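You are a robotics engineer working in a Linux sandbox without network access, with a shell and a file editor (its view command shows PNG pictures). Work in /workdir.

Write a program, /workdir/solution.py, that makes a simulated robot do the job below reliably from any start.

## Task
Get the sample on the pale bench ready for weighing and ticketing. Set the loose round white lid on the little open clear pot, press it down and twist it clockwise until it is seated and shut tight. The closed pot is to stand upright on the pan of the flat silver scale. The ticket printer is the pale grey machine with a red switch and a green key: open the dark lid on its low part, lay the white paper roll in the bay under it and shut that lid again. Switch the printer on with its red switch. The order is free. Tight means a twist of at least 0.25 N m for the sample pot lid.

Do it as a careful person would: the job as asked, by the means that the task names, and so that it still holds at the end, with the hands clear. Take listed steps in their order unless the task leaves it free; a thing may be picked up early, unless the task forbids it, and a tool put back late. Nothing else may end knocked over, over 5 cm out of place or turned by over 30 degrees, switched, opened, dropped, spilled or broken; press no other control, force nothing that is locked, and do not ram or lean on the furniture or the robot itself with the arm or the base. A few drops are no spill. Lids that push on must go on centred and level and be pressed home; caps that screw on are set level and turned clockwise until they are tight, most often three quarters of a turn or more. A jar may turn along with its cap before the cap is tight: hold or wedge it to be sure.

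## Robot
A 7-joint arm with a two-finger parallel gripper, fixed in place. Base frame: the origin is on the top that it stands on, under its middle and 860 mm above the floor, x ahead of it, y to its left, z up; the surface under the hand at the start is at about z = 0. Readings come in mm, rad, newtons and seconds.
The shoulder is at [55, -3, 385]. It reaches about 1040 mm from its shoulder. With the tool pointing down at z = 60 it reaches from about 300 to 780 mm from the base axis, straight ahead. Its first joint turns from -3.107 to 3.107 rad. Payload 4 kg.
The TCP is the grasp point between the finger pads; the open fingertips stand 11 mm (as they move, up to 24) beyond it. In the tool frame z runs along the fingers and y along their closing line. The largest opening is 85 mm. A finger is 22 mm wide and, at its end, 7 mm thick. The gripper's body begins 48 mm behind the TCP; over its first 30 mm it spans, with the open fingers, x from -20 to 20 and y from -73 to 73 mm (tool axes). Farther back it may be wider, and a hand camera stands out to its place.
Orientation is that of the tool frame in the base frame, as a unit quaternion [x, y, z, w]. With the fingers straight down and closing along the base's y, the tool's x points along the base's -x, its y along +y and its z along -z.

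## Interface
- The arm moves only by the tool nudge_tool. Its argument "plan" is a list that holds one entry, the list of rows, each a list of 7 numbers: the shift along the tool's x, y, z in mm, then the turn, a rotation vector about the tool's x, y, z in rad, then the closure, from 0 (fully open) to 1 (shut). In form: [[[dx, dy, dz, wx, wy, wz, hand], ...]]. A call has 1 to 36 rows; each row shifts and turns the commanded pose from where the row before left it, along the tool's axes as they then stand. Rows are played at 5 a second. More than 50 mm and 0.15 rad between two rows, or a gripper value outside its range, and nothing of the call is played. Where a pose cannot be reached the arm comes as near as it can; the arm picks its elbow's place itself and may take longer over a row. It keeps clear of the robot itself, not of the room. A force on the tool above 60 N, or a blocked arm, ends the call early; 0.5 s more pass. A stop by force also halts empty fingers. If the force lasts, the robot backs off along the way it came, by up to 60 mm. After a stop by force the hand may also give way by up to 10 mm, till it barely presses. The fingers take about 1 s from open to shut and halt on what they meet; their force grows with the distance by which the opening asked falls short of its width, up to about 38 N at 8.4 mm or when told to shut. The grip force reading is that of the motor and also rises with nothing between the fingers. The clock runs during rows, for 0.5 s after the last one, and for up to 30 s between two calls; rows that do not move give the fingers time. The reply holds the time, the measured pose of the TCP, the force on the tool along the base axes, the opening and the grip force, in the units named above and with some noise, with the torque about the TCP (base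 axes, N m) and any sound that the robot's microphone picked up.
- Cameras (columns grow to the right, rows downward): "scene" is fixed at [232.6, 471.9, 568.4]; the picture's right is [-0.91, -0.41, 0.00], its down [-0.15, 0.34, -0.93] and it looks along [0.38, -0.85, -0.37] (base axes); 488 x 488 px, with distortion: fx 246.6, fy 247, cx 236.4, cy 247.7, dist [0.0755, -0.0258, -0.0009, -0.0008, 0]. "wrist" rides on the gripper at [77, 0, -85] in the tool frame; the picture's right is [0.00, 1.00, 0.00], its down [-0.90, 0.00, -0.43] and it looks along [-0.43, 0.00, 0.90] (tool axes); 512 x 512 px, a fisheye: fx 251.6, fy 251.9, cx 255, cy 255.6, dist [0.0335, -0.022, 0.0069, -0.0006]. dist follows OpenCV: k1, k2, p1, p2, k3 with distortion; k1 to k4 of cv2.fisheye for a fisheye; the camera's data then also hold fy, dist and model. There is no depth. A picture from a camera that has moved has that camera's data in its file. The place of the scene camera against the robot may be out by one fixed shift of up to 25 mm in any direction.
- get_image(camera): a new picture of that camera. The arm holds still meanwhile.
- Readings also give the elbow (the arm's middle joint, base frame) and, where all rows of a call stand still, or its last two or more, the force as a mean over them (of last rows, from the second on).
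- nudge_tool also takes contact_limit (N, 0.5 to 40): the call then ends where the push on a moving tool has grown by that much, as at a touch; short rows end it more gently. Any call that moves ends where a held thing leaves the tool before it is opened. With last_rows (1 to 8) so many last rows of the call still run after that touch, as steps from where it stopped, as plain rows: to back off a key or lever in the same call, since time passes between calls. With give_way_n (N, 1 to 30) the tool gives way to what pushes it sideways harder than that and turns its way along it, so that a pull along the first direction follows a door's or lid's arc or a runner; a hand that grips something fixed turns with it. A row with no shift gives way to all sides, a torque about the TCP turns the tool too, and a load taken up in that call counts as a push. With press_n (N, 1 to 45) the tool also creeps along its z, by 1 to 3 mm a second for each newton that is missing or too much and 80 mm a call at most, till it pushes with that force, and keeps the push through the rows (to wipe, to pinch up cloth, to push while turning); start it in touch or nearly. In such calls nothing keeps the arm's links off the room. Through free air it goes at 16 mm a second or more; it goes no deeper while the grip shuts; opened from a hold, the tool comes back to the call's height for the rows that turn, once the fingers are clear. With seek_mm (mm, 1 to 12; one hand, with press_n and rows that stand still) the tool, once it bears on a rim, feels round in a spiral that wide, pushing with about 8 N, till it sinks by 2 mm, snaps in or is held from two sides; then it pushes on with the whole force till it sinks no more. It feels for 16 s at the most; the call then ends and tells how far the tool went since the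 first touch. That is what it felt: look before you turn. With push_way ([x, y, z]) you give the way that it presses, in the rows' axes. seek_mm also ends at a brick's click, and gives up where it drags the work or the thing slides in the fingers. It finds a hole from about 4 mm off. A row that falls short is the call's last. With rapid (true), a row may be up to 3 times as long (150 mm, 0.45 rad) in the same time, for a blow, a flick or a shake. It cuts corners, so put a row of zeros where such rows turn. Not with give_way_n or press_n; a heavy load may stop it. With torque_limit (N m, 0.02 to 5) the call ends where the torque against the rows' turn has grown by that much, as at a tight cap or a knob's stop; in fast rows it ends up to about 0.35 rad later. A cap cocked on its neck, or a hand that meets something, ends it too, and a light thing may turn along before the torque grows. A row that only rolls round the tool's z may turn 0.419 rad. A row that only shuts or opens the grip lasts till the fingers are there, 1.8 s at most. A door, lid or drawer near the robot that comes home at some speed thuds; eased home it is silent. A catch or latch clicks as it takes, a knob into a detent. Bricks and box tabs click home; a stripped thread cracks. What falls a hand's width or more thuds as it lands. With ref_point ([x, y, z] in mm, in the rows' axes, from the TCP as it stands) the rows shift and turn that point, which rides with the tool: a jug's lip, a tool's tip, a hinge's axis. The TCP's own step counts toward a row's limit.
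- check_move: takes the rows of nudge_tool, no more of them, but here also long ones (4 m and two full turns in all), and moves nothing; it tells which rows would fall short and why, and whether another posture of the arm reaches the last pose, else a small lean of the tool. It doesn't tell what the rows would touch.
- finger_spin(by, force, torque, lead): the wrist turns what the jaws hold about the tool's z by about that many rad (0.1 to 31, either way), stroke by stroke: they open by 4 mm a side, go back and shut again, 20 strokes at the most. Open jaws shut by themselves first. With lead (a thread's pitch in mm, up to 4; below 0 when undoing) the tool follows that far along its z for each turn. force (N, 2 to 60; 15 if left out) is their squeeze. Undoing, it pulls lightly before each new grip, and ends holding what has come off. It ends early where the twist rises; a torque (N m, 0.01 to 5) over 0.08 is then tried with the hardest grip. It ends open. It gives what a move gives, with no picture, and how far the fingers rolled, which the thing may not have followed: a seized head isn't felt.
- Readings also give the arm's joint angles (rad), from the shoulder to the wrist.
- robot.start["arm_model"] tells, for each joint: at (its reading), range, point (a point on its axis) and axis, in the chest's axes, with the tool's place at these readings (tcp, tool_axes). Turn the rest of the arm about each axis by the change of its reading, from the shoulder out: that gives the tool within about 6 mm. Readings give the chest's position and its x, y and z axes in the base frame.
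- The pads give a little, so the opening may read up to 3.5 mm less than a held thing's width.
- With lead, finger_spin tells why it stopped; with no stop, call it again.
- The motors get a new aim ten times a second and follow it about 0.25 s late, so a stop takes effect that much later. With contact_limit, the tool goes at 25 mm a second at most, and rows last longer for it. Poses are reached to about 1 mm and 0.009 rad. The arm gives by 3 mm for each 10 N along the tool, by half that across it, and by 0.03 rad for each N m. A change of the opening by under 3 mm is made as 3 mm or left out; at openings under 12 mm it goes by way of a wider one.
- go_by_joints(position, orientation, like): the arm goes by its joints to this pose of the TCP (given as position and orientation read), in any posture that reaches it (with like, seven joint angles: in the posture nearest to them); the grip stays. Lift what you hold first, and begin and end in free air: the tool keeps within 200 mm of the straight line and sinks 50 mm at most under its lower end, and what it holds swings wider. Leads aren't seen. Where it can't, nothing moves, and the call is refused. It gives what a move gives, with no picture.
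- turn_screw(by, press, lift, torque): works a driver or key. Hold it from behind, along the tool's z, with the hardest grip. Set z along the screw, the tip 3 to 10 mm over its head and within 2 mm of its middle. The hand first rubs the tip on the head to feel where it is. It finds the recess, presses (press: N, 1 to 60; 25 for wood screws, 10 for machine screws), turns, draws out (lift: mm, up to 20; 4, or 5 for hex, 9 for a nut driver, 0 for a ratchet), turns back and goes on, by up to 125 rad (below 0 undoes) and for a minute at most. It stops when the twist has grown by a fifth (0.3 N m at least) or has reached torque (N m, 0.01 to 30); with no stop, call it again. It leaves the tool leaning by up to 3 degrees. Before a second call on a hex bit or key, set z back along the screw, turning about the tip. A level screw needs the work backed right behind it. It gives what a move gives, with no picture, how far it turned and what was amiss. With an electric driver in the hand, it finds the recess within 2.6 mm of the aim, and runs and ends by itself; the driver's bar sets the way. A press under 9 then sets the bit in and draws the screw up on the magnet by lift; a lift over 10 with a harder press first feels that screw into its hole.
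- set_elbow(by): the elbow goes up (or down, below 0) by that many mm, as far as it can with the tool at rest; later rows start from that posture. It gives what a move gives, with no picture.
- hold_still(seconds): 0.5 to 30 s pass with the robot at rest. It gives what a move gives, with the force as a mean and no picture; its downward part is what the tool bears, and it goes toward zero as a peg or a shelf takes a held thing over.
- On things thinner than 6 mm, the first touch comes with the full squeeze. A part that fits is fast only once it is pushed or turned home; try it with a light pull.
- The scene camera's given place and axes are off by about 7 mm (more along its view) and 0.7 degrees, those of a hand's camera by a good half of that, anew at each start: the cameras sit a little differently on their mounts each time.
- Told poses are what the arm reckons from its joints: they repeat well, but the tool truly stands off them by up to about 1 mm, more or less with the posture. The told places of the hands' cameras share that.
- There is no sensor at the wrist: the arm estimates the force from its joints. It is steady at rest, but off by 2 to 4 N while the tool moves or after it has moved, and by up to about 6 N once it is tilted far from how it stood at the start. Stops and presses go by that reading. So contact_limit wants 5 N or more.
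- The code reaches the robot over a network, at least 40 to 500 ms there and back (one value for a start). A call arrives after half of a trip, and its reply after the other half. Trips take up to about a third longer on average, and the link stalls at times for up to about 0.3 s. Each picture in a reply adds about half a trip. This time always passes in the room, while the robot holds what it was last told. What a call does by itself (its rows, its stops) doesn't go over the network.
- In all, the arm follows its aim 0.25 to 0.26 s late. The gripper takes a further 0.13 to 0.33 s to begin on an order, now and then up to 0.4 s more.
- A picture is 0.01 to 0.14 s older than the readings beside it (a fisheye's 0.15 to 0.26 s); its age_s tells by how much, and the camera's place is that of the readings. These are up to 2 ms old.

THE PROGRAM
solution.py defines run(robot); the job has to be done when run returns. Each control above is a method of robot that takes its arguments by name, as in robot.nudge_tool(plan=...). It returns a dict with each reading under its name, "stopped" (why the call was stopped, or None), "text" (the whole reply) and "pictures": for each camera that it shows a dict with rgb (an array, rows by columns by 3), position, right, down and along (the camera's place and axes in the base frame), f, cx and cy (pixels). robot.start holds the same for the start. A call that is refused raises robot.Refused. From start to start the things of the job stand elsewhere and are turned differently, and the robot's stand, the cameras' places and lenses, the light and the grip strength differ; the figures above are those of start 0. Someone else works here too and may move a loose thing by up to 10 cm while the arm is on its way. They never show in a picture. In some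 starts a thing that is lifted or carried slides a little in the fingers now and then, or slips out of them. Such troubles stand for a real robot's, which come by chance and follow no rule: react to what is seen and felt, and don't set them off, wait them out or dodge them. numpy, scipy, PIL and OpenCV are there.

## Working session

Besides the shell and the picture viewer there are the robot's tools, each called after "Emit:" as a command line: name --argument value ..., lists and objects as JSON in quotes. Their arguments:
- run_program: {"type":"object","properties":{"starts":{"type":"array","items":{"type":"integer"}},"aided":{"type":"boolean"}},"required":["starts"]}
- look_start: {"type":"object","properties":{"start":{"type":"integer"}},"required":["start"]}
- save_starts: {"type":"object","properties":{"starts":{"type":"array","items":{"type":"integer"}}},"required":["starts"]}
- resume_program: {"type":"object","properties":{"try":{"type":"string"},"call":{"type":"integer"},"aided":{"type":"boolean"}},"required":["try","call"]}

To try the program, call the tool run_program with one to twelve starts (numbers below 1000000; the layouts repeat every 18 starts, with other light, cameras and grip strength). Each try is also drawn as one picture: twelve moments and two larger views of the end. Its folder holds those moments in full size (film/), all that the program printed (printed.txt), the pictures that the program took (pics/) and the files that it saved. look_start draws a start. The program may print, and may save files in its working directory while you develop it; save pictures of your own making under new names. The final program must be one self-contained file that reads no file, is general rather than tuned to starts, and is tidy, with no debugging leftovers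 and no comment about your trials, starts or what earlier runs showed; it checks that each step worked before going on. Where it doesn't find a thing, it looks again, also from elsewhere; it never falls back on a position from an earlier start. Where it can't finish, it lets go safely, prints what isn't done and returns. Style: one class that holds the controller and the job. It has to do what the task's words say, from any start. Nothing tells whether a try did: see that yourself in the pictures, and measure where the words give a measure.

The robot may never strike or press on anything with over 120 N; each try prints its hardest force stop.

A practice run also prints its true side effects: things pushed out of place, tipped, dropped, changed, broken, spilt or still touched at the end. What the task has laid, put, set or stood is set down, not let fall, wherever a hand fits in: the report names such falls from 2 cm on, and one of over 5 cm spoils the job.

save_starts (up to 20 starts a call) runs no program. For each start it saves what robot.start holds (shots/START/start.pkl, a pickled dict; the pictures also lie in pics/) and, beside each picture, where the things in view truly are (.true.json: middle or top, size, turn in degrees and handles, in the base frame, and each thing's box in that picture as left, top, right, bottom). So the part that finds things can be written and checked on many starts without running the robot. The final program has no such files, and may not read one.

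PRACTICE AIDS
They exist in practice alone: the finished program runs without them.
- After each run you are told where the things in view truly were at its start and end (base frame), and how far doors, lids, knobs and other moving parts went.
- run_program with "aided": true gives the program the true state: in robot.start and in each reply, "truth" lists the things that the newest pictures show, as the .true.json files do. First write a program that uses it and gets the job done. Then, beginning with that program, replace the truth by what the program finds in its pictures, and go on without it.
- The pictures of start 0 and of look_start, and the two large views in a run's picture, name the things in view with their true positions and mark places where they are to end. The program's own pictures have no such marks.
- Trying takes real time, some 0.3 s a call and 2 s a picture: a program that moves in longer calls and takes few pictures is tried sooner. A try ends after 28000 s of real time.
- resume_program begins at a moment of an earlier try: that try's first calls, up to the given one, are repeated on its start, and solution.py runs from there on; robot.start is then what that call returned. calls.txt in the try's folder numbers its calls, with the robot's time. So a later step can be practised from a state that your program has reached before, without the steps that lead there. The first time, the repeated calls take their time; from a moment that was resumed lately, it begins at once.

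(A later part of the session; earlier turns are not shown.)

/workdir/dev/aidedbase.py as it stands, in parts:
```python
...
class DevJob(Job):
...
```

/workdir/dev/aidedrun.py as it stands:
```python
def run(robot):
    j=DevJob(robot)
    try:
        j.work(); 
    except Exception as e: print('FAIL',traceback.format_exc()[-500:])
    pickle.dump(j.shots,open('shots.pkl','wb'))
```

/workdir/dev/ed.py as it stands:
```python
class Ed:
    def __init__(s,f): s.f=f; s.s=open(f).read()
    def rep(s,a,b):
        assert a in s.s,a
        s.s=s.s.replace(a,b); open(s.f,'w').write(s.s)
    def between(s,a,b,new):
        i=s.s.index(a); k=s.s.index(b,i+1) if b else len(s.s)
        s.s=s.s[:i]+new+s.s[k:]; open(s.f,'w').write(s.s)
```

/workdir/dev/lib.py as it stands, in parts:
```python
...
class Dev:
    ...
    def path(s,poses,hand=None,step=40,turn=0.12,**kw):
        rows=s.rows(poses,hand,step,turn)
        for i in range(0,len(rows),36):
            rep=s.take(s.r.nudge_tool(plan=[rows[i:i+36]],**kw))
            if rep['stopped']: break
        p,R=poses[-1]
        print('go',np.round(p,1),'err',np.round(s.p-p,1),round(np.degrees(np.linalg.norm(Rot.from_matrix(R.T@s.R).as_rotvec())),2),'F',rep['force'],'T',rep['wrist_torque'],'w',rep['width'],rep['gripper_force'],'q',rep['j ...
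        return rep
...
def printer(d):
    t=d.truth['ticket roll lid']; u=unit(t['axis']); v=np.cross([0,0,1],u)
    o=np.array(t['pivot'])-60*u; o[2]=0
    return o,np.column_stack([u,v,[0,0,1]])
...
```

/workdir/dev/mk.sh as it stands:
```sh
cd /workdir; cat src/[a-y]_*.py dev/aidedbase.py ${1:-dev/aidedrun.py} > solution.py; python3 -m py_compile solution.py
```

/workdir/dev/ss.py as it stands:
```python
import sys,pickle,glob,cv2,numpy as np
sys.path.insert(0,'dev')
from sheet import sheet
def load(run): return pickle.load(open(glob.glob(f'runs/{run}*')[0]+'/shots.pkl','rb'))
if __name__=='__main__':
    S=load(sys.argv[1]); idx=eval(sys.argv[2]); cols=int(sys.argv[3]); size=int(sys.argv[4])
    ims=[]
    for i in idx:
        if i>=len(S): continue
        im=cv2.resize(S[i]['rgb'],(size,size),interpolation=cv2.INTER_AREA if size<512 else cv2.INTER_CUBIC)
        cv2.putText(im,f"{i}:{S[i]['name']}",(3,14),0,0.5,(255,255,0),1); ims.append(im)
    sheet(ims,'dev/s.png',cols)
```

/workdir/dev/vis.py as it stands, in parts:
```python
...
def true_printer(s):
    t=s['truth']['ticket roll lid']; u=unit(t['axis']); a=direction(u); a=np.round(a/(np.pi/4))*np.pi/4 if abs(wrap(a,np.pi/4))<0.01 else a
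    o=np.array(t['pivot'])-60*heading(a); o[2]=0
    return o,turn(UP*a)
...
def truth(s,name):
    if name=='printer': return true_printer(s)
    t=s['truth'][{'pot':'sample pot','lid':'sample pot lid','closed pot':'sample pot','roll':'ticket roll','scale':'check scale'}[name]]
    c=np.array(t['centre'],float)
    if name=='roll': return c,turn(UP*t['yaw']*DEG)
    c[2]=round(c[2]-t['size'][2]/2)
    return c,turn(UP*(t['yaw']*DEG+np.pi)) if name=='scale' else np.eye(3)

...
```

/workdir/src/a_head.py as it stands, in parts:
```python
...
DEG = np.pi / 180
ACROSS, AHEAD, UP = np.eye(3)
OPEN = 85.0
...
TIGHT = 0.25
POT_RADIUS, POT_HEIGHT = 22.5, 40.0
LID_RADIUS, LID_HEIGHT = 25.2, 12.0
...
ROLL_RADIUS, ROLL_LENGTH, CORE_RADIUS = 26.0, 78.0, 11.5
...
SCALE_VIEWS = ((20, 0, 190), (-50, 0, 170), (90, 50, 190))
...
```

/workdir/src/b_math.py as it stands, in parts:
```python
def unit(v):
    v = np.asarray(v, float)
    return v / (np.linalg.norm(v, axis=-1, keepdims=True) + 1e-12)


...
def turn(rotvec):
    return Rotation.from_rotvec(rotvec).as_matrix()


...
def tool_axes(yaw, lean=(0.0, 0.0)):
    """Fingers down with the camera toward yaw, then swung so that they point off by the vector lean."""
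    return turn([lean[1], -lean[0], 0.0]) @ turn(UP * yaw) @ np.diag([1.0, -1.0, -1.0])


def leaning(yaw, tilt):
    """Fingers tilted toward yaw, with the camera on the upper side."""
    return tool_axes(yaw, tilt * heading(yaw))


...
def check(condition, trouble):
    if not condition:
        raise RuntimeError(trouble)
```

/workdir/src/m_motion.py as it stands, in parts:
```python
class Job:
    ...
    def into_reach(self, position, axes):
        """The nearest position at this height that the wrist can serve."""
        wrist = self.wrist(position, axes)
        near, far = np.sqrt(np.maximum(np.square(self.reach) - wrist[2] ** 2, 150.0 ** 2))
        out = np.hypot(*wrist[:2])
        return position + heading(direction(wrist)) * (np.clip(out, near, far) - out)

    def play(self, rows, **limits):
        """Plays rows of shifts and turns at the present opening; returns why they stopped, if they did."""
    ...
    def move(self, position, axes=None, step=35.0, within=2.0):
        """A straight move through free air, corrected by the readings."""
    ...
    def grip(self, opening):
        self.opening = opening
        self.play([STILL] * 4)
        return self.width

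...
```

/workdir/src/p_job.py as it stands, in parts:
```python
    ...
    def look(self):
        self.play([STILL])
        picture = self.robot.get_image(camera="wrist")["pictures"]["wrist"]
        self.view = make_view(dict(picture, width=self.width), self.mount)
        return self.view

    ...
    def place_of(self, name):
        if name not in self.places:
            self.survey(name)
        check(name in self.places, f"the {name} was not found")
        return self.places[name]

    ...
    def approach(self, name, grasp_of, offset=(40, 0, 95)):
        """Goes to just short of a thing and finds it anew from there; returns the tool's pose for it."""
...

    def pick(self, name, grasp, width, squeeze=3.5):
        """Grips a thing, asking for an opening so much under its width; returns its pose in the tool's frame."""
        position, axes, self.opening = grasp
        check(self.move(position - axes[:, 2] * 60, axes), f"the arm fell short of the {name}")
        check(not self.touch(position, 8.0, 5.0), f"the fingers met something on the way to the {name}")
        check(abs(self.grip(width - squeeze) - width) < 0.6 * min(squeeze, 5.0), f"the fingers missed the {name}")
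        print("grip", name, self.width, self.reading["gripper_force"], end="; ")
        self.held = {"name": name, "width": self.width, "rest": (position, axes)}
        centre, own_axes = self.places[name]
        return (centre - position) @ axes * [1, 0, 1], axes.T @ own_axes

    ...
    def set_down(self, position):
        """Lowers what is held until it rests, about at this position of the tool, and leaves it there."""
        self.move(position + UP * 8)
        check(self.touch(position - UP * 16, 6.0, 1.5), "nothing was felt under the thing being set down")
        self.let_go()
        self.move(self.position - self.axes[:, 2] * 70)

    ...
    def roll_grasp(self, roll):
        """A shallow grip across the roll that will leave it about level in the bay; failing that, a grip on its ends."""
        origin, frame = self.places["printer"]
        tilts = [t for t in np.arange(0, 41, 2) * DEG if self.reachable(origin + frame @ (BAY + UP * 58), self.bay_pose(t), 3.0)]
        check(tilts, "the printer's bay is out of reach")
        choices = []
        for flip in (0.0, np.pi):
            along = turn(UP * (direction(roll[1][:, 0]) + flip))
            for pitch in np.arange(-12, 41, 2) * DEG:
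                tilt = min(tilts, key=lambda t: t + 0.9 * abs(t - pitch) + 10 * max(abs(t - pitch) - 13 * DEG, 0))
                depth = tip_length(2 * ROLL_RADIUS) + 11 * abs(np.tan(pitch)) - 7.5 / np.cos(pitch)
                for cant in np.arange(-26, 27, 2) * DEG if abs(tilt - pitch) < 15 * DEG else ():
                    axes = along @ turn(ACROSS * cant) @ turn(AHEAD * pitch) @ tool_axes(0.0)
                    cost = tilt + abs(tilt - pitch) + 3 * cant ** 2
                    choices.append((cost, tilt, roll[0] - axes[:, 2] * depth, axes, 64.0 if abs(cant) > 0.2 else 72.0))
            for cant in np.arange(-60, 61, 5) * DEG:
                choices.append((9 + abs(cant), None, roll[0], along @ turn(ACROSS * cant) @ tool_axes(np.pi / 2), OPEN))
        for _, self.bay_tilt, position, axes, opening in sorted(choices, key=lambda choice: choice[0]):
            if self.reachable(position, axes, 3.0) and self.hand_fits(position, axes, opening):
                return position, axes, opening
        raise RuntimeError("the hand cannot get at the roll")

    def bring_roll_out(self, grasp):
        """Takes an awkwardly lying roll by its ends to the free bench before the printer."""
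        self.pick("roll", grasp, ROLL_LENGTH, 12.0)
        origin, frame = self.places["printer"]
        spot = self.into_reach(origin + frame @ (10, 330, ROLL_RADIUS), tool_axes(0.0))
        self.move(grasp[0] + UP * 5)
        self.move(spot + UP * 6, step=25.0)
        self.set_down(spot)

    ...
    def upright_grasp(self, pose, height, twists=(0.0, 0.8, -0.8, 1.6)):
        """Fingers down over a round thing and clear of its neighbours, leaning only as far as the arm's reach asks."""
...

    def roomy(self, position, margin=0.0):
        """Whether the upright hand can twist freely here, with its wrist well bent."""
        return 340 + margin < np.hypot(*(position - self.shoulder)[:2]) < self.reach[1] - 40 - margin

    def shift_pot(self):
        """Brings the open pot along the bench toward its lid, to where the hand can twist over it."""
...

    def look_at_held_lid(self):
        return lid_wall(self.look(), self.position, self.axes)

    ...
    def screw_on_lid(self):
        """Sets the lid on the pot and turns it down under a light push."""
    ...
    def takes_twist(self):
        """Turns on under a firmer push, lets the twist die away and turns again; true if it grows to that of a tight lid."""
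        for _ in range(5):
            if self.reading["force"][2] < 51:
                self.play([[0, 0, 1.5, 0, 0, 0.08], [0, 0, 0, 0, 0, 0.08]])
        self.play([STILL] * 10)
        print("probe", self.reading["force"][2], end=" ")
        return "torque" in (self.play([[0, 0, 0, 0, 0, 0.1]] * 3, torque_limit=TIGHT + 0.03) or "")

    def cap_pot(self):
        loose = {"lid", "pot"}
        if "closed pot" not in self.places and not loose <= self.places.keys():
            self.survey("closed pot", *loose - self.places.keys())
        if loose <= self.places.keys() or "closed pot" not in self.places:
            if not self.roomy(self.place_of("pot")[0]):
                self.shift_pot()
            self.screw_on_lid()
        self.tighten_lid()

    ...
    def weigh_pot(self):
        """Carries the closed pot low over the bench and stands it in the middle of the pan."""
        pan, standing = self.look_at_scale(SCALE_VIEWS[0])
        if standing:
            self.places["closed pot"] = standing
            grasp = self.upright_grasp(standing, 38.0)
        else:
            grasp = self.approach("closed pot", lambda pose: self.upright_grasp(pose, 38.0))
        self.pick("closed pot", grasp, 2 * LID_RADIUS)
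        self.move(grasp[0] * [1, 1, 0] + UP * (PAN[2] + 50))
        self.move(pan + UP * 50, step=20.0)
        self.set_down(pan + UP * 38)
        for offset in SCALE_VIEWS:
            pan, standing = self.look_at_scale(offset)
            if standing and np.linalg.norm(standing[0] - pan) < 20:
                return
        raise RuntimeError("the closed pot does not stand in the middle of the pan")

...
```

View /workdir/runs/042_start104/film.png

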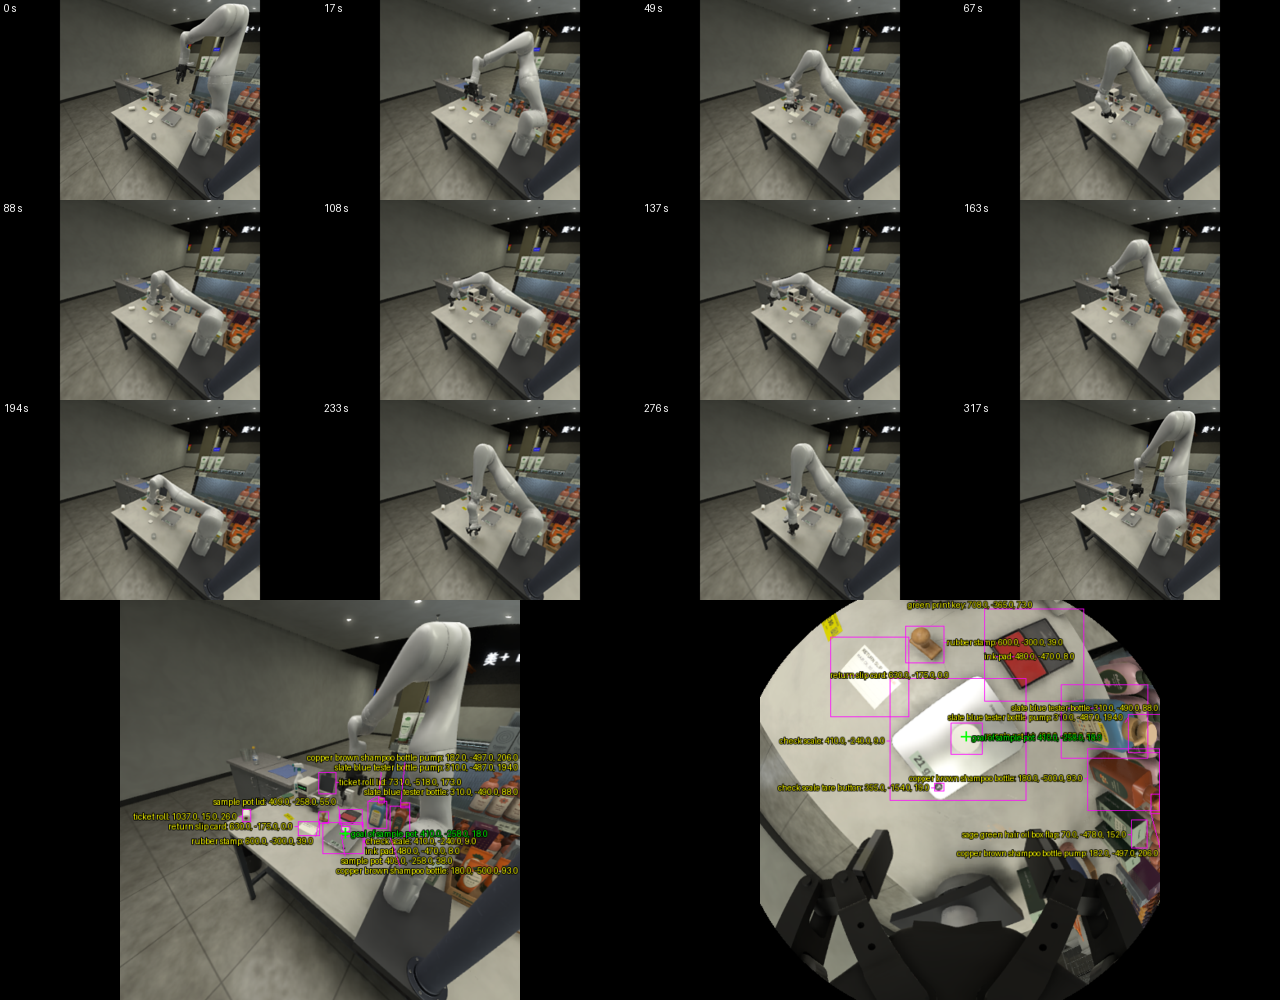

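```bash
cd /workdir; cat > dev/_t.py <<'E'
exec(open('dev/vis.py').read())
S=load('042_start104')
for i,s in enumerate(S):
    t=s['truth'].get('ticket roll')
    if t and 'ticket roll' in s['seen']: print(i,s['name'],s['by'],np.round(s['tool'][0]),t['centre'],t['yaw'])
print(true_printer(S[-1]))
E
python3 dev/_t.py | head -40; cat runs/042_start104/calls.txt | cut -c1-170 | sed -n 60,110p; cat dev/lay.py | head -30
```

```text
0 survey survey [ -61. -453.  341.] [925.0, -49.0, 26.0] -127.0
1 survey survey [ 222. -441.  340.] [925.0, -49.0, 26.0] -127.0
2 survey survey [ 446. -269.  340.] [925.0, -49.0, 26.0] -127.0
3 survey survey [530.  -0. 340.] [925.0, -49.0, 26.0] -127.0
4 survey survey [445. 270. 340.] [925.0, -49.0, 26.0] -127.0
5 survey survey [221. 442. 340.] [925.0, -49.0, 26.0] -127.0
6 calibrate attempt [596. -78. 122.] [925.0, -49.0, 26.0] -127.0
7 calibrate attempt [ 527. -159.  215.] [925.0, -49.0, 26.0] -127.0
8 calibrate attempt [515. -12. 131.] [925.0, -49.0, 26.0] -127.0
9 calibrate attempt [525.  11. 108.] [925.0, -49.0, 26.0] -127.0
10 calibrate attempt [604.  -5.  72.] [925.0, -49.0, 26.0] -127.0
11 look_at_printer look_at_printer [ 682. -282.  195.] [925.0, -49.0, 26.0] -127.0
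12 look_at_printer look_at_printer [ 679. -285.  194.] [925.0, -49.0, 26.0] -127.0
13 roll approach [893. -21. 139.] [925.0, -49.0, 26.0] -127.0
14 look_at_printer look_at_printer [ 680. -284.  194.] [1037.0, 15.0, 26.0] 147.0
15 roll approach [892. -24. 138.] [1037.0, 15.0, 26.0] 147.0
16 look_at_printer look_at_printer [ 679. -286.  194.] [1037.0, 15.0, 26.0] 147.0
17 look_at_printer look_at_printer [ 679. -286.  194.] [1037.0, 15.0, 26.0] 147.0
18 look_at_printer look_at_printer [ 678. -285.  194.] [1037.0, 15.0, 26.0] 147.0
19 look_at_printer look_at_printer [ 679. -285.  195.] [1037.0, 15.0, 26.0] 147.0
20 look_at_printer look_at_printer [ 679. -285.  195.] [1037.0, 15.0, 26.0] 147.0
21 look_at_printer look_at_printer [ 679. -287.  194.] [1037.0, 15.0, 26.0] 147.0
22 lid approach [593. -75. 119.] [1037.0, 15.0, 26.0] 147.0
23 look_at_held_lid screw_on_lid [570. -40.  24.] [1037.0, 15.0, 26.0] 147.0
24 pot approach [465.  62.  70.] [1037.0, 15.0, 26.0] 147.0
25 look_at_held_lid seat_lid [410.  88.  63.] [1037.0, 15.0, 26.0] 147.0
26 look_at_held_lid seat_lid [411.  88.  58.] [1037.0, 15.0, 26.0] 147.0
27 closed pot approach [408.  48. 162.] [1037.0, 15.0, 26.0] 147.0
28 scale approach [ 395. -225.  190.] [1037.0, 15.0, 26.0] 147.0
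29 closed pot approach [374.  78. 133.] [1037.0, 15.0, 26.0] 147.0
30 scale approach [ 392. -230.  190.] [1037.0, 15.0, 26.0] 147.0
(array([ 730., -503.,    0.]), array([[1., 0., 0.],
       [0., 1., 0.],
       [0., 0., 1.]]))
60 97.9 s nudge_tool
61 99.2 s nudge_tool
62 101.0 s nudge_tool
63 102.3 s nudge_tool
64 103.2 s nudge_tool
65 103.3 s get_image
66 107.2 s nudge_tool
67 108.4 s set_elbow
68 109.9 s nudge_tool
69 110.8 s nudge_tool
70 110.9 s get_image
71 112.5 s nudge_tool
72 115.6 s nudge_tool
73 117.7 s nudge_tool
74 119.9 s nudge_tool
75 121.8 s nudge_tool
76 123.3 s nudge_tool
77 125.1 s nudge_tool
78 127.7 s nudge_tool
79 129.1 s nudge_tool
80 129.9 s nudge_tool
81 130.1 s get_image
82 134.1 s nudge_tool
83 135.7 s nudge_tool
84 136.5 s nudge_tool
85 136.6 s get_image
86 138.5 s nudge_tool
87 140.0 s nudge_tool
88 141.6 s nudge_tool
89 143.1 s set_elbow
90 145.9 s nudge_tool
91 147.3 s nudge_tool
92 148.2 s nudge_tool
93 149.0 s nudge_tool
94 149.2 s get_image
95 151.2 s nudge_tool
96 152.7 s nudge_tool
97 154.1 s nudge_tool
98 154.9 s nudge_tool
99 156.4 s nudge_tool
100 157.2 s nudge_tool
101 157.3 s get_image
102 159.3 s nudge_tool
103 160.8 s nudge_tool
104 162.2 s nudge_tool
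105 163.0 s nudge_tool
106 164.4 s nudge_tool
107 165.2 s nudge_tool
108 165.4 s get_image
109 167.4 s nudge_tool
110 168.9 s nudge_tool
import json,pickle,numpy as np,glob
for n in range(18):
    st=pickle.load(open(f'shots/{n}/start.pkl','rb'))
    T={}
    for f in glob.glob(f'shots/{n}/pics/*.true.json'):
        for t in json.load(open(f))['things']: T[t['name']]=t
    J=np.array(st['arm_model']['point'])+st['chest position']; sh=J[0,:2]
    t=T['ticket roll lid']; u=np.array(t['axis']); a=np.round(np.arctan2(u[1],u[0])/(np.pi/4))*np.pi/4; u=np.array([np.cos(a),np.sin(a)]); v=np.array([-u[1],u[0]])
    o=np.array(t['pivot'][:2])-60*u
    P=lambda a,b:o+a*u+b*v
    pol=lambda p:'%4d@%4d'%(np.hypot(*(np.array(p[:2])-sh)),np.degrees(np.arctan2(p[1]-sh[1],p[0]-sh[0])))
    inP=lambda p:'(%4d,%4d)'%((np.array(p[:2])-o)@u,(np.array(p[:2])-o)@v)
    r=T['ticket roll']
    print('%2d'%n,'sh',sh.round(),inP(sh),'pot',pol(T['sample pot']['centre']),inP(T['sample pot']['centre']),'lid',pol(P(-160,463)),'pan',pol(P(-320,245)),'bay',pol(P(2,56)),'u',int(np.degrees(a)),'roll',pol(r['centre']),inP(r['centre']),int(r['yaw']),'tcp',np.round(st['position']))
```

```bash
cd /workdir; sed -n 48,66p runs/042_start104/calls.txt; cat dev/e10.py; python3 dev/lay.py
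```

```text
48 73.5 s nudge_tool
49 74.3 s nudge_tool
50 74.5 s get_image
51 76.6 s nudge_tool
52 79.5 s nudge_tool
53 80.7 s nudge_tool
54 81.6 s nudge_tool
55 81.7 s get_image
56 83.9 s nudge_tool
57 88.2 s set_elbow
58 89.1 s nudge_tool
59 96.7 s nudge_tool
60 97.9 s nudge_tool
61 99.2 s nudge_tool
62 101.0 s nudge_tool
63 102.3 s nudge_tool
64 103.2 s nudge_tool
65 103.3 s get_image
66 107.2 s nudge_tool
def run(robot):
    j=DevJob(robot); j.look(); print(j.rel(),j.position)
    opening=16.0
    for extra in (0.0,2.4,3.5):
        c=j.true('pot')[0]; position,axes,_=j.upright_grasp((c,np.eye(3)),CLOSED_HEIGHT+tip_length(opening),[1.2])
        j.opening=OPEN; j.travel(position+UP*40,axes,0.0); j.grip(opening)
        j.move(position + UP * 8, within=0.8); j.touch(position - UP * 4, 6.0, 1.5); r0=j.rel()
        j.play([STILL] * 4+[[0, 0, 0, 0, 0, 0.15]] * 4, press_n=45.0); print(extra,j.reading['force'],end=' ')
        s=j.play([[0,0,extra,0,0,0]]+[[0, 0, 0, 0, 0, 0.1]] * 4); print(j.reading['force'],j.width,s,end=' ')
        for lim in (0.25,0.28,0.31,0.34,0.37,0.40,0.43):
            j.play([STILL]*10); f=j.reading['force'][2],j.reading['wrist_torque'][2]
            ok="torque" in (j.play([[0, 0, 0, 0, 0, 0.1]] * 3, torque_limit=lim) or "")
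            print(lim,f,ok,end='; ')
        j.play([[0, 0, -15, 0, 0, 0]] * 3); j.opening=OPEN; j.move(position+UP*70); j.look()
        print(r0,j.rel(),j.heard)
 0 sh [60. -0.] (-619, 552) pot  242@ -24 (-400, 451) lid  468@ -11 pan  429@ -45 bay  796@ -38 u 0 roll  599@  -3 ( -22, 515) 48 tcp [ 232. -363.  403.]
 1 sh [60.  0.] (-670, 503) pot  522@   4 (-149, 541) lid  511@  -4 pan  434@ -36 bay  807@ -33 u 0 roll  634@  -6 ( -40, 427) 152 tcp [ 404. -304.  416.]
 2 sh [60.  0.] (-619, 503) pot  331@  14 (-299, 588) lid  461@  -4 pan  395@ -40 bay  765@ -35 u 0 roll  618@   0 (  -1, 502) -174 tcp [ 208. -410.  433.]
 3 sh [60.  0.] (-670, 503) pot  255@  32 (-455, 640) lid  511@  -4 pan  434@ -36 bay  807@ -33 u 0 roll  723@  -2 (  53, 470) 55 tcp [449. 145. 462.]
 4 sh [60. -0.] (-620, 502) pot  286@   2 (-334, 513) lid  462@  -4 pan  395@ -40 bay  766@ -35 u 0 roll  569@  11 ( -62, 614) -103 tcp [ 266. -402.  396.]
 5 sh [60.  0.] (-670, 503) pot  369@ -12 (-309, 426) lid  511@  -4 pan  434@ -36 bay  807@ -33 u 0 roll  833@   0 ( 163, 493) -74 tcp [ 316. -334.  466.]
 6 sh [60.  0.] (-620, 503) pot  349@ -11 (-277, 436) lid  461@  -4 pan  395@ -40 bay  766@ -35 u 0 roll  682@   7 (  57, 590) 117 tcp [ 489. -238.  384.]
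 7 sh [60.  0.] (-620, 503) pot  258@  32 (-403, 643) lid  461@  -4 pan  395@ -40 bay  765@ -35 u 0 roll  623@  -2 (   3, 480) 53 tcp [ 331. -313.  408.]
 8 sh [60.  0.] (-587, 510) pot  498@  52 ( -93, 573) lid  430@  38 pan  377@   0 bay  744@   7 u 45 roll  729@  37 ( 135, 416) -106 tcp [471. 271. 424.]
 9 sh [60. -0.] (-688, 595) pot  272@ -66 (-434, 494) lid  544@ -59 pan  508@ -88 bay  875@ -83 u -45 roll  806@ -45 ( 118, 587) 15 tcp [ 392. -240.  432.]
10 sh [60. -0.] (-638, 460) pot  257@  61 (-391, 533) lid  478@  45 pan  384@  10 bay  757@  12 u 45 roll  716@  58 (  57, 630) -153 tcp [429. 308. 394.]
11 sh [60. -0.] (-620, 502) pot  380@  -7 (-243, 452) lid  461@  -4 pan  395@ -40 bay  765@ -35 u 0 roll  613@   5 ( -10, 565) -110 tcp [503. 206. 429.]
12 sh [60.  0.] ( 160, 503) pot  634@  -1 (-474, 515) lid  322@   7 pan  545@  28 bay  474@  70 u 180 roll  269@ -13 (-102, 564) 171 tcp [431.  88. 474.]
13 sh [60.  0.] (-637, 460) pot  236@  38 (-402, 435) lid  477@  45 pan  383@  10 bay  756@  12 u 45 roll  708@  43 (  69, 442) -6 tcp [496. 223. 430.]
14 sh [60. -0.] (-670, 502) pot  361@  14 (-320, 591) lid  511@  -4 pan  434@ -36 bay  807@ -33 u 0 roll  866@  -3 ( 195, 454) -127 tcp [521. 135. 430.]
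15 sh [60.  0.] (-620, 503) pot  346@  19 (-294, 621) lid  461@  -4 pan  395@ -40 bay  765@ -35 u 0 roll  854@  -1 ( 234, 487) -84 tcp [514. 177. 422.]
16 sh [60.  0.] (-620, 503) pot  371@   9 (-254, 564) lid  461@  -4 pan  395@ -40 bay  765@ -35 u 0 roll  555@   4 ( -66, 546) -102 tcp [ 426. -338.  420.]
17 sh [60.  0.] (-638, 545) pot  248@ -53 (-392, 507) lid  485@ -54 pan  437@ -88 bay  805@ -82 u -45 roll  705@ -43 (  67, 562) -171 tcp [ -32. -375.  456.]
```

```bash
cd /workdir; sed -n 66,82p runs/042_start104/calls.txt >/dev/null; cat > dev/e11.py <<'E'
def run(robot):
    j=DevJob(robot)
    t=j.truth.get('ticket roll'); print(j.position, j.width, t and (t['centre'],t['yaw']))
    j.look(); t=j.truth.get('ticket roll'); print(j.position, j.width, t and (t['centre'],t['yaw']))
    pickle.dump(j.shots,open('shots.pkl','wb'))
E
python3 - <<'E'
import re
L=open('/workdir/runs/042_start104/calls.txt').read().split('\n')
print([l for l in L if 'get_image' in l][:20])
E
sh dev/mk.sh dev/e11.py
```

```text
['4 7.0 s get_image', '8 11.0 s get_image', '12 15.1 s get_image', '17 21.2 s get_image', '21 25.4 s get_image', '26 30.3 s get_image', '31 51.7 s get_image', '36 57.0 s get_image', '40 61.4 s get_image', '45 68.9 s get_image', '50 74.5 s get_image', '55 81.7 s get_image', '65 103.3 s get_image', '70 110.9 s get_image', '81 130.1 s get_image', '85 136.6 s get_image', '94 149.2 s get_image', '101 157.3 s get_image', '108 165.4 s get_image', '115 173.5 s get_image']
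```

Emit:
resume_program --try "042_start104" --call 71 --aided true

```text
start 104: the program ran to its end; ended at 114 s after 2 calls; force stops 0; side effects: none; picture: runs/043_start104/film.png
truly, at the start (base frame, mm): sample pot middle [410.0, 88.0, 20.0], turned 3.0 degrees; check scale pan top [410.0, -258.0, 18.0], turned 180.0 degrees; ticket roll lid middle [731.0, -439.0, 110.0], turned to -0.0 degrees (shut 0.0, open 105.0); ticket roll middle [925.0, -49.0, 26.0], turned -127.0 degrees; slate blue tester bottle pump middle [310.0, -487.0, 194.0], slid to -0.0 (shut 0.0, open 8.0); copper brown shampoo bottle pump middle [182.0, -497.0, 206.0], slid to -0.0 (shut 0.0, open 8.0); white price ticket middle [300.0, -700.0, 457.0], turned 180.0 degrees
truly, at the end (base frame, mm): sample pot middle [410.0, 88.0, 20.0], turned 3.0 degrees; check scale pan top [410.0, -258.0, 18.0], turned 180.0 degrees; ticket roll lid middle [731.0, -518.0, 173.0], turned to 103.1 degrees (shut 0.0, open 105.0); ticket roll middle [1037.0, 15.0, 26.0], turned 147.0 degrees; old yellow offer ticket middle [820.0, -180.0, 0.0], turned 168.0 degrees; return slip card middle [630.0, -175.0, 0.0], turned -176.0 degrees; sample pot lid middle [570.0, -40.0, 6.0], turned 180.0 degrees; sponge middle [1020.0, -360.0, 16.0]; rubber stamp middle [600.0, -300.0, 39.0], turned -170.0 degrees; price ticket station middle [791.0, -422.0, 95.0], turned 180.0 degrees
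truly, parts that move: ticket roll lid turns from 0 (shut) to 105 (open) degrees: -0 at the start, -0 to 103.1 on the way, 103.1 at the end; slate blue tester bottle pump slides from 0 (shut) to 8 (open) mm: -0 at the start, -0 to -0 on the way, -0 at the end; copper brown shampoo bottle pump slides from 0 (shut) to 8 (open) mm: -0 at the start, -0 to -0 on the way, -0 at the end; plum shampoo box flap turns from 0 (shut) to 160 (open) degrees: -0 at the start, -0 to -0 on the way, -0 at the end; sage green hair oil box flap turns from 0 (shut) to 160 (open) degrees: -0 at the start, -0 to -0 on the way, -0 at the end; sage green hair oil box flap turns from 0 (shut) to 160 (open) degrees: -0 at the start, -0 to -0 on the way, -0 at the end; coral body wash bottle pump slides from 0 (shut) to 8 (open) mm: -0 at the start, -0 to -0 on the way, -0 at the end; check scale tare button slides from 0 (shut) to 2 (open) mm: -0 at the start, -0 to -0 on the way, -0 at the end
[889.6 -54.7  95. ] 64.0 ([961.0, -46.0, 26.0], -165.0)
[888.8 -54.8  93.6] 85.2 ([1037.0, 15.0, 26.0], 147.0)
```

Emit:
resume_program --try "042_start104" --call 72 --aided true

```text
start 104: the program ran to its end; ended at 117 s after 2 calls; force stops 0; side effects: none; picture: runs/044_start104/film.png
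truly, at the start (base frame, mm): sample pot middle [410.0, 88.0, 20.0], turned 3.0 degrees; check scale pan top [410.0, -258.0, 18.0], turned 180.0 degrees; ticket roll lid middle [731.0, -439.0, 110.0], turned to -0.0 degrees (shut 0.0, open 105.0); ticket roll middle [925.0, -49.0, 26.0], turned -127.0 degrees; slate blue tester bottle pump middle [310.0, -487.0, 194.0], slid to -0.0 (shut 0.0, open 8.0); copper brown shampoo bottle pump middle [182.0, -497.0, 206.0], slid to -0.0 (shut 0.0, open 8.0); white price ticket middle [300.0, -700.0, 457.0], turned 180.0 degrees
truly, at the end (base frame, mm): sample pot middle [410.0, 88.0, 20.0], turned 3.0 degrees; check scale pan top [410.0, -258.0, 18.0], turned 180.0 degrees; ticket roll middle [1037.0, 15.0, 26.0], turned 147.0 degrees; old yellow offer ticket middle [820.0, -180.0, 0.0], turned 168.0 degrees; return slip card middle [630.0, -175.0, 0.0], turned -176.0 degrees; sponge middle [1020.0, -360.0, 16.0]; sample pot lid middle [570.0, -40.0, 6.0], turned 180.0 degrees; price ticket station middle [791.0, -422.0, 95.0], turned 180.0 degrees; rubber stamp middle [600.0, -300.0, 39.0], turned -170.0 degrees
truly, parts that move: ticket roll lid turns from 0 (shut) to 105 (open) degrees: -0 at the start, -0 to 103.1 on the way, 103.1 at the end; slate blue tester bottle pump slides from 0 (shut) to 8 (open) mm: -0 at the start, -0 to -0 on the way, -0 at the end; copper brown shampoo bottle pump slides from 0 (shut) to 8 (open) mm: -0 at the start, -0 to -0 on the way, -0 at the end
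[916.4 -49.4  41.3] 64.0 ([1037.0, 15.0, 26.0], 147.0)
[916.3 -49.6  41.2] 85.2 ([1037.0, 15.0, 26.0], 147.0)
```

Emit:
resume_program --try "042_start104" --call 73 --aided true

```text
start 104: the program ran to its end; ended at 120 s after 2 calls; force stops 0; side effects: none; picture: runs/045_start104/film.png
truly, at the start (base frame, mm): sample pot middle [410.0, 88.0, 20.0], turned 3.0 degrees; check scale pan top [410.0, -258.0, 18.0], turned 180.0 degrees; ticket roll lid middle [731.0, -439.0, 110.0], turned to -0.0 degrees (shut 0.0, open 105.0); ticket roll middle [925.0, -49.0, 26.0], turned -127.0 degrees; slate blue tester bottle pump middle [310.0, -487.0, 194.0], slid to -0.0 (shut 0.0, open 8.0); copper brown shampoo bottle pump middle [182.0, -497.0, 206.0], slid to -0.0 (shut 0.0, open 8.0); white price ticket middle [300.0, -700.0, 457.0], turned 180.0 degrees
truly, at the end (base frame, mm): sample pot middle [410.0, 88.0, 20.0], turned 3.0 degrees; check scale pan top [410.0, -258.0, 18.0], turned 180.0 degrees; ticket roll middle [1037.0, 15.0, 26.0], turned 147.0 degrees; old yellow offer ticket middle [820.0, -180.0, 0.0], turned 168.0 degrees; return slip card middle [630.0, -175.0, 0.0], turned -176.0 degrees; sponge middle [1020.0, -360.0, 16.0]; sample pot lid middle [570.0, -40.0, 6.0], turned 180.0 degrees; price ticket station middle [791.0, -422.0, 95.0], turned 180.0 degrees; rubber stamp middle [600.0, -300.0, 39.0], turned -170.0 degrees
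truly, parts that move: ticket roll lid turns from 0 (shut) to 105 (open) degrees: -0 at the start, -0 to 103.1 on the way, 103.1 at the end; slate blue tester bottle pump slides from 0 (shut) to 8 (open) mm: -0 at the start, -0 to -0 on the way, -0 at the end; copper brown shampoo bottle pump slides from 0 (shut) to 8 (open) mm: -0 at the start, -0 to -0 on the way, -0 at the end
[916.3 -49.6  41.2] 40.0 ([1037.0, 15.0, 26.0], 147.0)
[916.3 -49.6  41.2] 84.8 ([1037.0, 15.0, 26.0], 147.0)
```

```bash
cd /workdir; cat runs/042_start102/printed.txt; echo; grep -h "tight" runs/04[02]_start*/printed.txt runs/03[6-9]_start*/printed.txt | cut -c1-140; tail -42 runs/042_start102/calls.txt | tr '\n' ';'
```

```text
grip roll 52.0 38.9; JUMP load_printer [ 0.1  0.5  0.4  2.4 -0.8  0.3  0.9] [-0.2  0.5  0.   2.4  0.   0.2  0.1]
held [ 1.  -0.1  2.3] 1.0; STOP ['touch', 'lay_roll'] stopped in row 1: the held thing left the tool; the commanded pose is  [219. 447. 116.] 40.3
Setback: the roll slipped out of the fingers.
JUMP attempt [-0.7  0.8 -1.3  2.2 -0.5  0.7  2.4] [ 0.2  0.4  0.   2.3 -1.   1.3  3.1]
JUMP look_at_printer [-0.3  0.4 -0.7  2.3 -0.9  1.   2.9] [ 0.2  0.3  0.   2.3 -1.   1.3  3. ]
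grip lid 50.8 18.5; neck [-0.3  0.2  0.3] 0.0 0.89 turned -3.6 (344, 93)
tight [14.7 -2.2 -0.8] 44.8 14.4 (334, 37) STOP ['<genexpr>', 'tighten_lid'] stopped in row 2: the arm was blocked; the commanded pose is now the m [715. -16.  68.] 12.1
probe 11.8 STOP ['<genexpr>', 'tighten_lid'] stopped in row 2: the held thing left the tool; the commanded pose is  [719. -17.  68.] 16.0
probe 8.3 (335, -82)
Setback: the lid did not take the full twist.
tight [16.4 -3.5  0.4] 4.3 13.7 (335, -149) probe 11.8 probe 18.7 (334, 103)
grip closed pot 50.0 17.8; The job is done.

tight [ 6.6 -1.8 -2. ] 43.7 17.8 (32, 163) probe probe (32, 143)
tight [ 7.9  8.6 -1. ] 45.4 15.5 (219, 37) probe probe probe (219, 0)
tight [ 7.2 -1.9 -1.3] 45.8 15.2 (134, 64) probe (133, 62)
tight [ 5.1  5.2 -0.7] 47.9 6.8 (237, 6) probe (237, 3)
tight [ 6.4  1.4 -1.3] 46.3 15.2 (297, -81) probe (297, -85)
tight [ 7.1  0.1 -1. ] 46.8 15.2 (301, -89) probe (302, -94)
tight [ 6.9 -1.3 -2.6] 45.2 17.2 (133, 74) probe 53.1 (130, 66)
tight [14.7 -2.2 -0.8] 44.8 14.4 (334, 37) STOP ['<genexpr>', 'tighten_lid'] stopped in row 2: the arm was blocked; the commanded pose is no
probe 11.8 STOP ['<genexpr>', 'tighten_lid'] stopped in row 2: the held thing left the tool; the commanded pose is  [719. -17.  68.] 16.0
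tight [16.4 -3.5  0.4] 4.3 13.7 (335, -149) probe 11.8 probe 18.7 (334, 103)
tight [ 5.3  4.7 -1.8] 45.5 14.9 (239, 7) probe 52.9 (234, -10)
tight [ 7.4  0.6 -1.5] 44.5 13.5 (299, -79) probe 53.7 (295, -96)
tight [ 6.9  0.9 -2.1] 42.9 14.7 (141, 76) probe 51.5 (139, 58)
tight [ 6.8  1.4 -1.2] 43.5 16.8 (302, -90) probe 54.0 (298, -116)
tight [ 4.4 -6.  -1.4] 46.2 14.8 (253, -100) probe 53.5 (251, -119)
tight [ 6.8 -2.2 -0.9] 43.4 15.2 (248, -54) probe 56.4 (244, -80)
199 330.0 s nudge_tool;200 331.0 s nudge_tool;201 332.1 s nudge_tool;202 334.7 s nudge_tool;203 335.9 s nudge_tool;204 336.9 s nudge_tool;205 338.0 s nudge_tool;206 339.6 s nudge_tool;207 340.6 s nudge_tool;208 341.6 s nudge_tool;209 344.2 s nudge_tool;210 345.5 s nudge_tool;211 346.7 s nudge_tool;212 347.6 s nudge_tool;213 352.2 s nudge_tool;214 353.1 s nudge_tool;215 353.9 s nudge_tool;216 353.9 s get_image;217 356.5 s nudge_tool;218 357.3 s nudge_tool;219 358.1 s nudge_tool;220 358.2 s get_image;221 359.2 s nudge_tool;222 360.1 s nudge_tool;223 360.9 s nudge_tool;224 360.9 s get_image;225 362.1 s nudge_tool;226 365.2 s nudge_tool;227 367.4 s nudge_tool;228 368.2 s nudge_tool;229 372.4 s nudge_tool;230 373.2 s nudge_tool;231 374.0 s nudge_tool;232 376.4 s nudge_tool;233 378.4 s nudge_tool;234 379.6 s nudge_tool;235 381.0 s nudge_tool;236 381.8 s nudge_tool;237 382.6 s nudge_tool;238 382.7 s get_image;239 384.5 s nudge_tool;240 385.3 s nudge_tool;
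```

```bash
cd /workdir; cat > dev/_e.py <<'E'
from ed import Ed
e=Ed('src/p_job.py')
e.rep('''    def pick(self, name, grasp, width, squeeze=3.5):
        """Grips a thing, asking for an opening so much under its width; returns its pose in the tool's frame."""''',
'''    def pick(self, name, grasp, width, squeeze=3.5, surplus=2.5):
        """Grips a thing, asking for an opening so much under its width; returns its pose in the tool's frame."""''')
e.rep('''check(abs(self.grip(width - squeeze) - width) < 0.6 * min(squeeze, 5.0), f"the fingers missed the {name}")''',
'''check(-0.6 * min(squeeze, 5.0) < self.grip(width - squeeze) - width < surplus, f"the fingers missed the {name}")''')
e.rep('''level in the bay; failing that, a grip on its ends."""''','''level in the bay; failing that, any grip on it."""''')
e.rep('''along @ turn(ACROSS * cant) @ tool_axes(np.pi / 2), OPEN))
''','''along @ turn(ACROSS * cant) @ tool_axes(np.pi / 2), OPEN))
            for slant, pitch in product(np.arange(-30, 31, 10) * DEG, np.arange(30, 66, 5) * DEG):
                choices.append((9 + pitch + 2 * abs(slant), None, roll[0] + along @ (-18, 0, 4), along @ leaning(slant, pitch), OPEN))
''')
e.rep('''        """Takes an awkwardly lying roll by its ends to the free bench before the printer."""
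        self.pick("roll", grasp, ROLL_LENGTH, 12.0)
        origin, frame = self.places["printer"]
        spot = self.into_reach(origin + frame @ (10, 330, ROLL_RADIUS), tool_axes(0.0))
''','''        """Takes an awkwardly lying roll to the free bench before the printer."""
        self.pick("roll", grasp, 2 * ROLL_RADIUS, 12.0, 29.0)
        origin, frame = self.places["printer"]
        spot = self.into_reach(self.into_reach(origin + frame @ (10, 330, grasp[0][2]), tool_axes(0.0)), grasp[1])
''')
e.between('''    def roomy(self''','''    def look_at_held_lid''','''    def shift_pot(self, name, toward, nearest, farthest):
        """If the pot stands outside these distances from the shoulder, brings it in between on its way toward a point."""
        def beyond(position):
            distance = np.hypot(*(position - self.shoulder)[:2])
            return max(nearest - distance, distance - farthest)

        height, radius = (34.0, POT_RADIUS) if name == "pot" else (38.0, LID_RADIUS)
        if beyond(self.place_of(name)[0]) > 0:
            grasp = self.approach(name, lambda pose: self.upright_grasp(pose, height))
            way = (toward - grasp[0]) * [1, 1, 0]
            spots = [grasp[0] + unit(way) * d for d in np.arange(0, max(1, np.linalg.norm(way) - 90), 5)]
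            self.pick(name, grasp, 2 * radius)
            self.move(grasp[0] + UP * 6)
            self.set_down(next((spot for spot in spots if beyond(spot) < -25), spots[-1]))

''')
e.rep('''            if not self.roomy(self.place_of("pot")[0]):
                self.shift_pot()
            self.screw_on_lid()
''','''            self.shift_pot("pot", self.place_of("lid")[0], *TWISTING_REACH)
            self.screw_on_lid()
        self.shift_pot("closed pot", self.shoulder, *PRESSING_REACH)
''')
e.rep('''        return "torque" in (self.play([[0, 0, 0, 0, 0, 0.1]] * 3, torque_limit=TIGHT + 0.03) or "")''',
'''        return self.reading["force"][2] > 40 and "torque" in (self.play([[0, 0, 0, 0, 0, 0.1]] * 3, torque_limit=TIGHT + 0.03) or "")''')
e=Ed('src/a_head.py')
e.rep('''SCALE_VIEWS''','''TWISTING_REACH, PRESSING_REACH = (340.0, 740.0), (0.0, 500.0)
SCALE_VIEWS''')
E
PYTHONPATH=dev python3 dev/_e.py; sh dev/mk.sh; grep -n roomy src/*.py; cat dev/t9.py | head -40
```

```text
exec(open('dev/vis.py').read())
import os
def me(views,tops,prior,pr,rng):
    def misfits(guess):
        top = np.append(guess[6:], LID_HEIGHT)
        parts = [guess[:3] / prior, guess[3:6] / (pr * DEG)]
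        for view, seen in zip(views, tops):
            eye, axes = shifted((view["eye"], view["axes"]), guess[:6])
            parts.append((project(dict(view, eye=eye, axes=axes), top) - project(view, seen)) / 0.4)
            d=np.linalg.norm(seen - view["eye"])
            parts.append([(np.linalg.norm(top - eye) - d) / rng(d)])
        return np.concatenate(parts)
    result = least_squares(misfits, np.append(np.zeros(6), tops[0][:2]), x_scale=[1, 1, 1, 0.01, 0.01, 0.01, 1, 1])
    return result.x[:6], result.fun[6:].reshape(-1,3), result.x[6:]
for r in sorted(os.listdir('runs')):
    if r<'028' or not os.path.exists(f'runs/{r}/shots.pkl'): continue
    S=load(r); C=[s for s in S if s['name']=='calibrate'][:5]
    if len(C)<5: continue
    V=[mkview(s) for s in C]; T=[truth(s,'lid') for s in C]
    TT=[fit(v,lid_outline,scan(v,LOOKS['lid'],t[0]*[1,1,0],100)[1],(10,10,10,0,0,0),5)[0][0]+UP*12 for v,t in zip(V,T)]
    for prior,pr,rng in ((2.5,0.3,lambda d:1.2),(np.array([3,3,6]),0.35,lambda d:1.0*(d/200)**2)):
        m,res,xy=me(V,TT,prior,pr,rng)
        print(r[4:],m[:3].round(1),(m[3:]/DEG).round(2),'px',(0.4*np.abs(res[:,:2]).max()).round(2),'rng',res[:,2].round(1),'err',(xy-T[0][0][:2]).round(1))
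```

```bash
cd /workdir; cat > dev/_t.py <<'E'
exec(open('dev/vis.py').read())
import os
for r in sorted(os.listdir('runs')):
    if r<'036' or r>'043' or not os.path.exists(f'runs/{r}/shots.pkl'): continue
    S=load(r); P=[np.array(s['truth']['sample pot']['centre']) for s in S if s['name']=='closed pot']
    L=[l[:26] for l in open(f'runs/{r}/printed.txt') if l.startswith('tight')]
    if len(P)>1: print(r,int(np.hypot(P[0][0]-60,P[0][1])),[tuple((b-a)[:2].astype(int).tolist()) for a,b in zip(P,P[1:])],L)
E
python3 dev/_t.py
```

```text
040_start24 353 [(4, 0)] ['tight [ 6.6 -1.8 -2. ] 43.']
040_start44 503 [(8, 8)] ['tight [ 7.9  8.6 -1. ] 45.']
040_start47 383 [(5, -4)] ['tight [ 7.2 -1.9 -1.3] 45.']
040_start49 367 [(7, 4)] ['tight [ 5.1  5.2 -0.7] 47.']
040_start50 364 [(5, 1)] ['tight [ 6.4  1.4 -1.3] 46.']
040_start52 374 [(7, 0)] ['tight [ 7.1  0.1 -1. ] 46.']
042_start101 383 [(7, -1)] ['tight [ 6.9 -1.3 -2.6] 45.']
042_start102 639 [(18, -3), (29, -6), (0, 0)] ['tight [14.7 -2.2 -0.8] 44.', 'tight [16.4 -3.5  0.4] 4.3']
042_start103 374 [(5, 3)] ['tight [ 5.3  4.7 -1.8] 45.']
042_start104 363 [(5, -1)] ['tight [ 7.4  0.6 -1.5] 44.']
042_start105 370 [(5, 0)] ['tight [ 6.9  0.9 -2.1] 42.']
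042_start106 373 [(6, 0)] ['tight [ 6.8  1.4 -1.2] 43.']
042_start107 372 [(3, -5)] ['tight [ 4.4 -6.  -1.4] 46.']
042_start108 371 [(7, -2)] ['tight [ 6.8 -2.2 -0.9] 43.']
```

```bash
cd /workdir; sed -i 's/(0.0, 500.0)/(0.0, 510.0)/' src/a_head.py; sh dev/mk.sh
```

```text
(no output)
```

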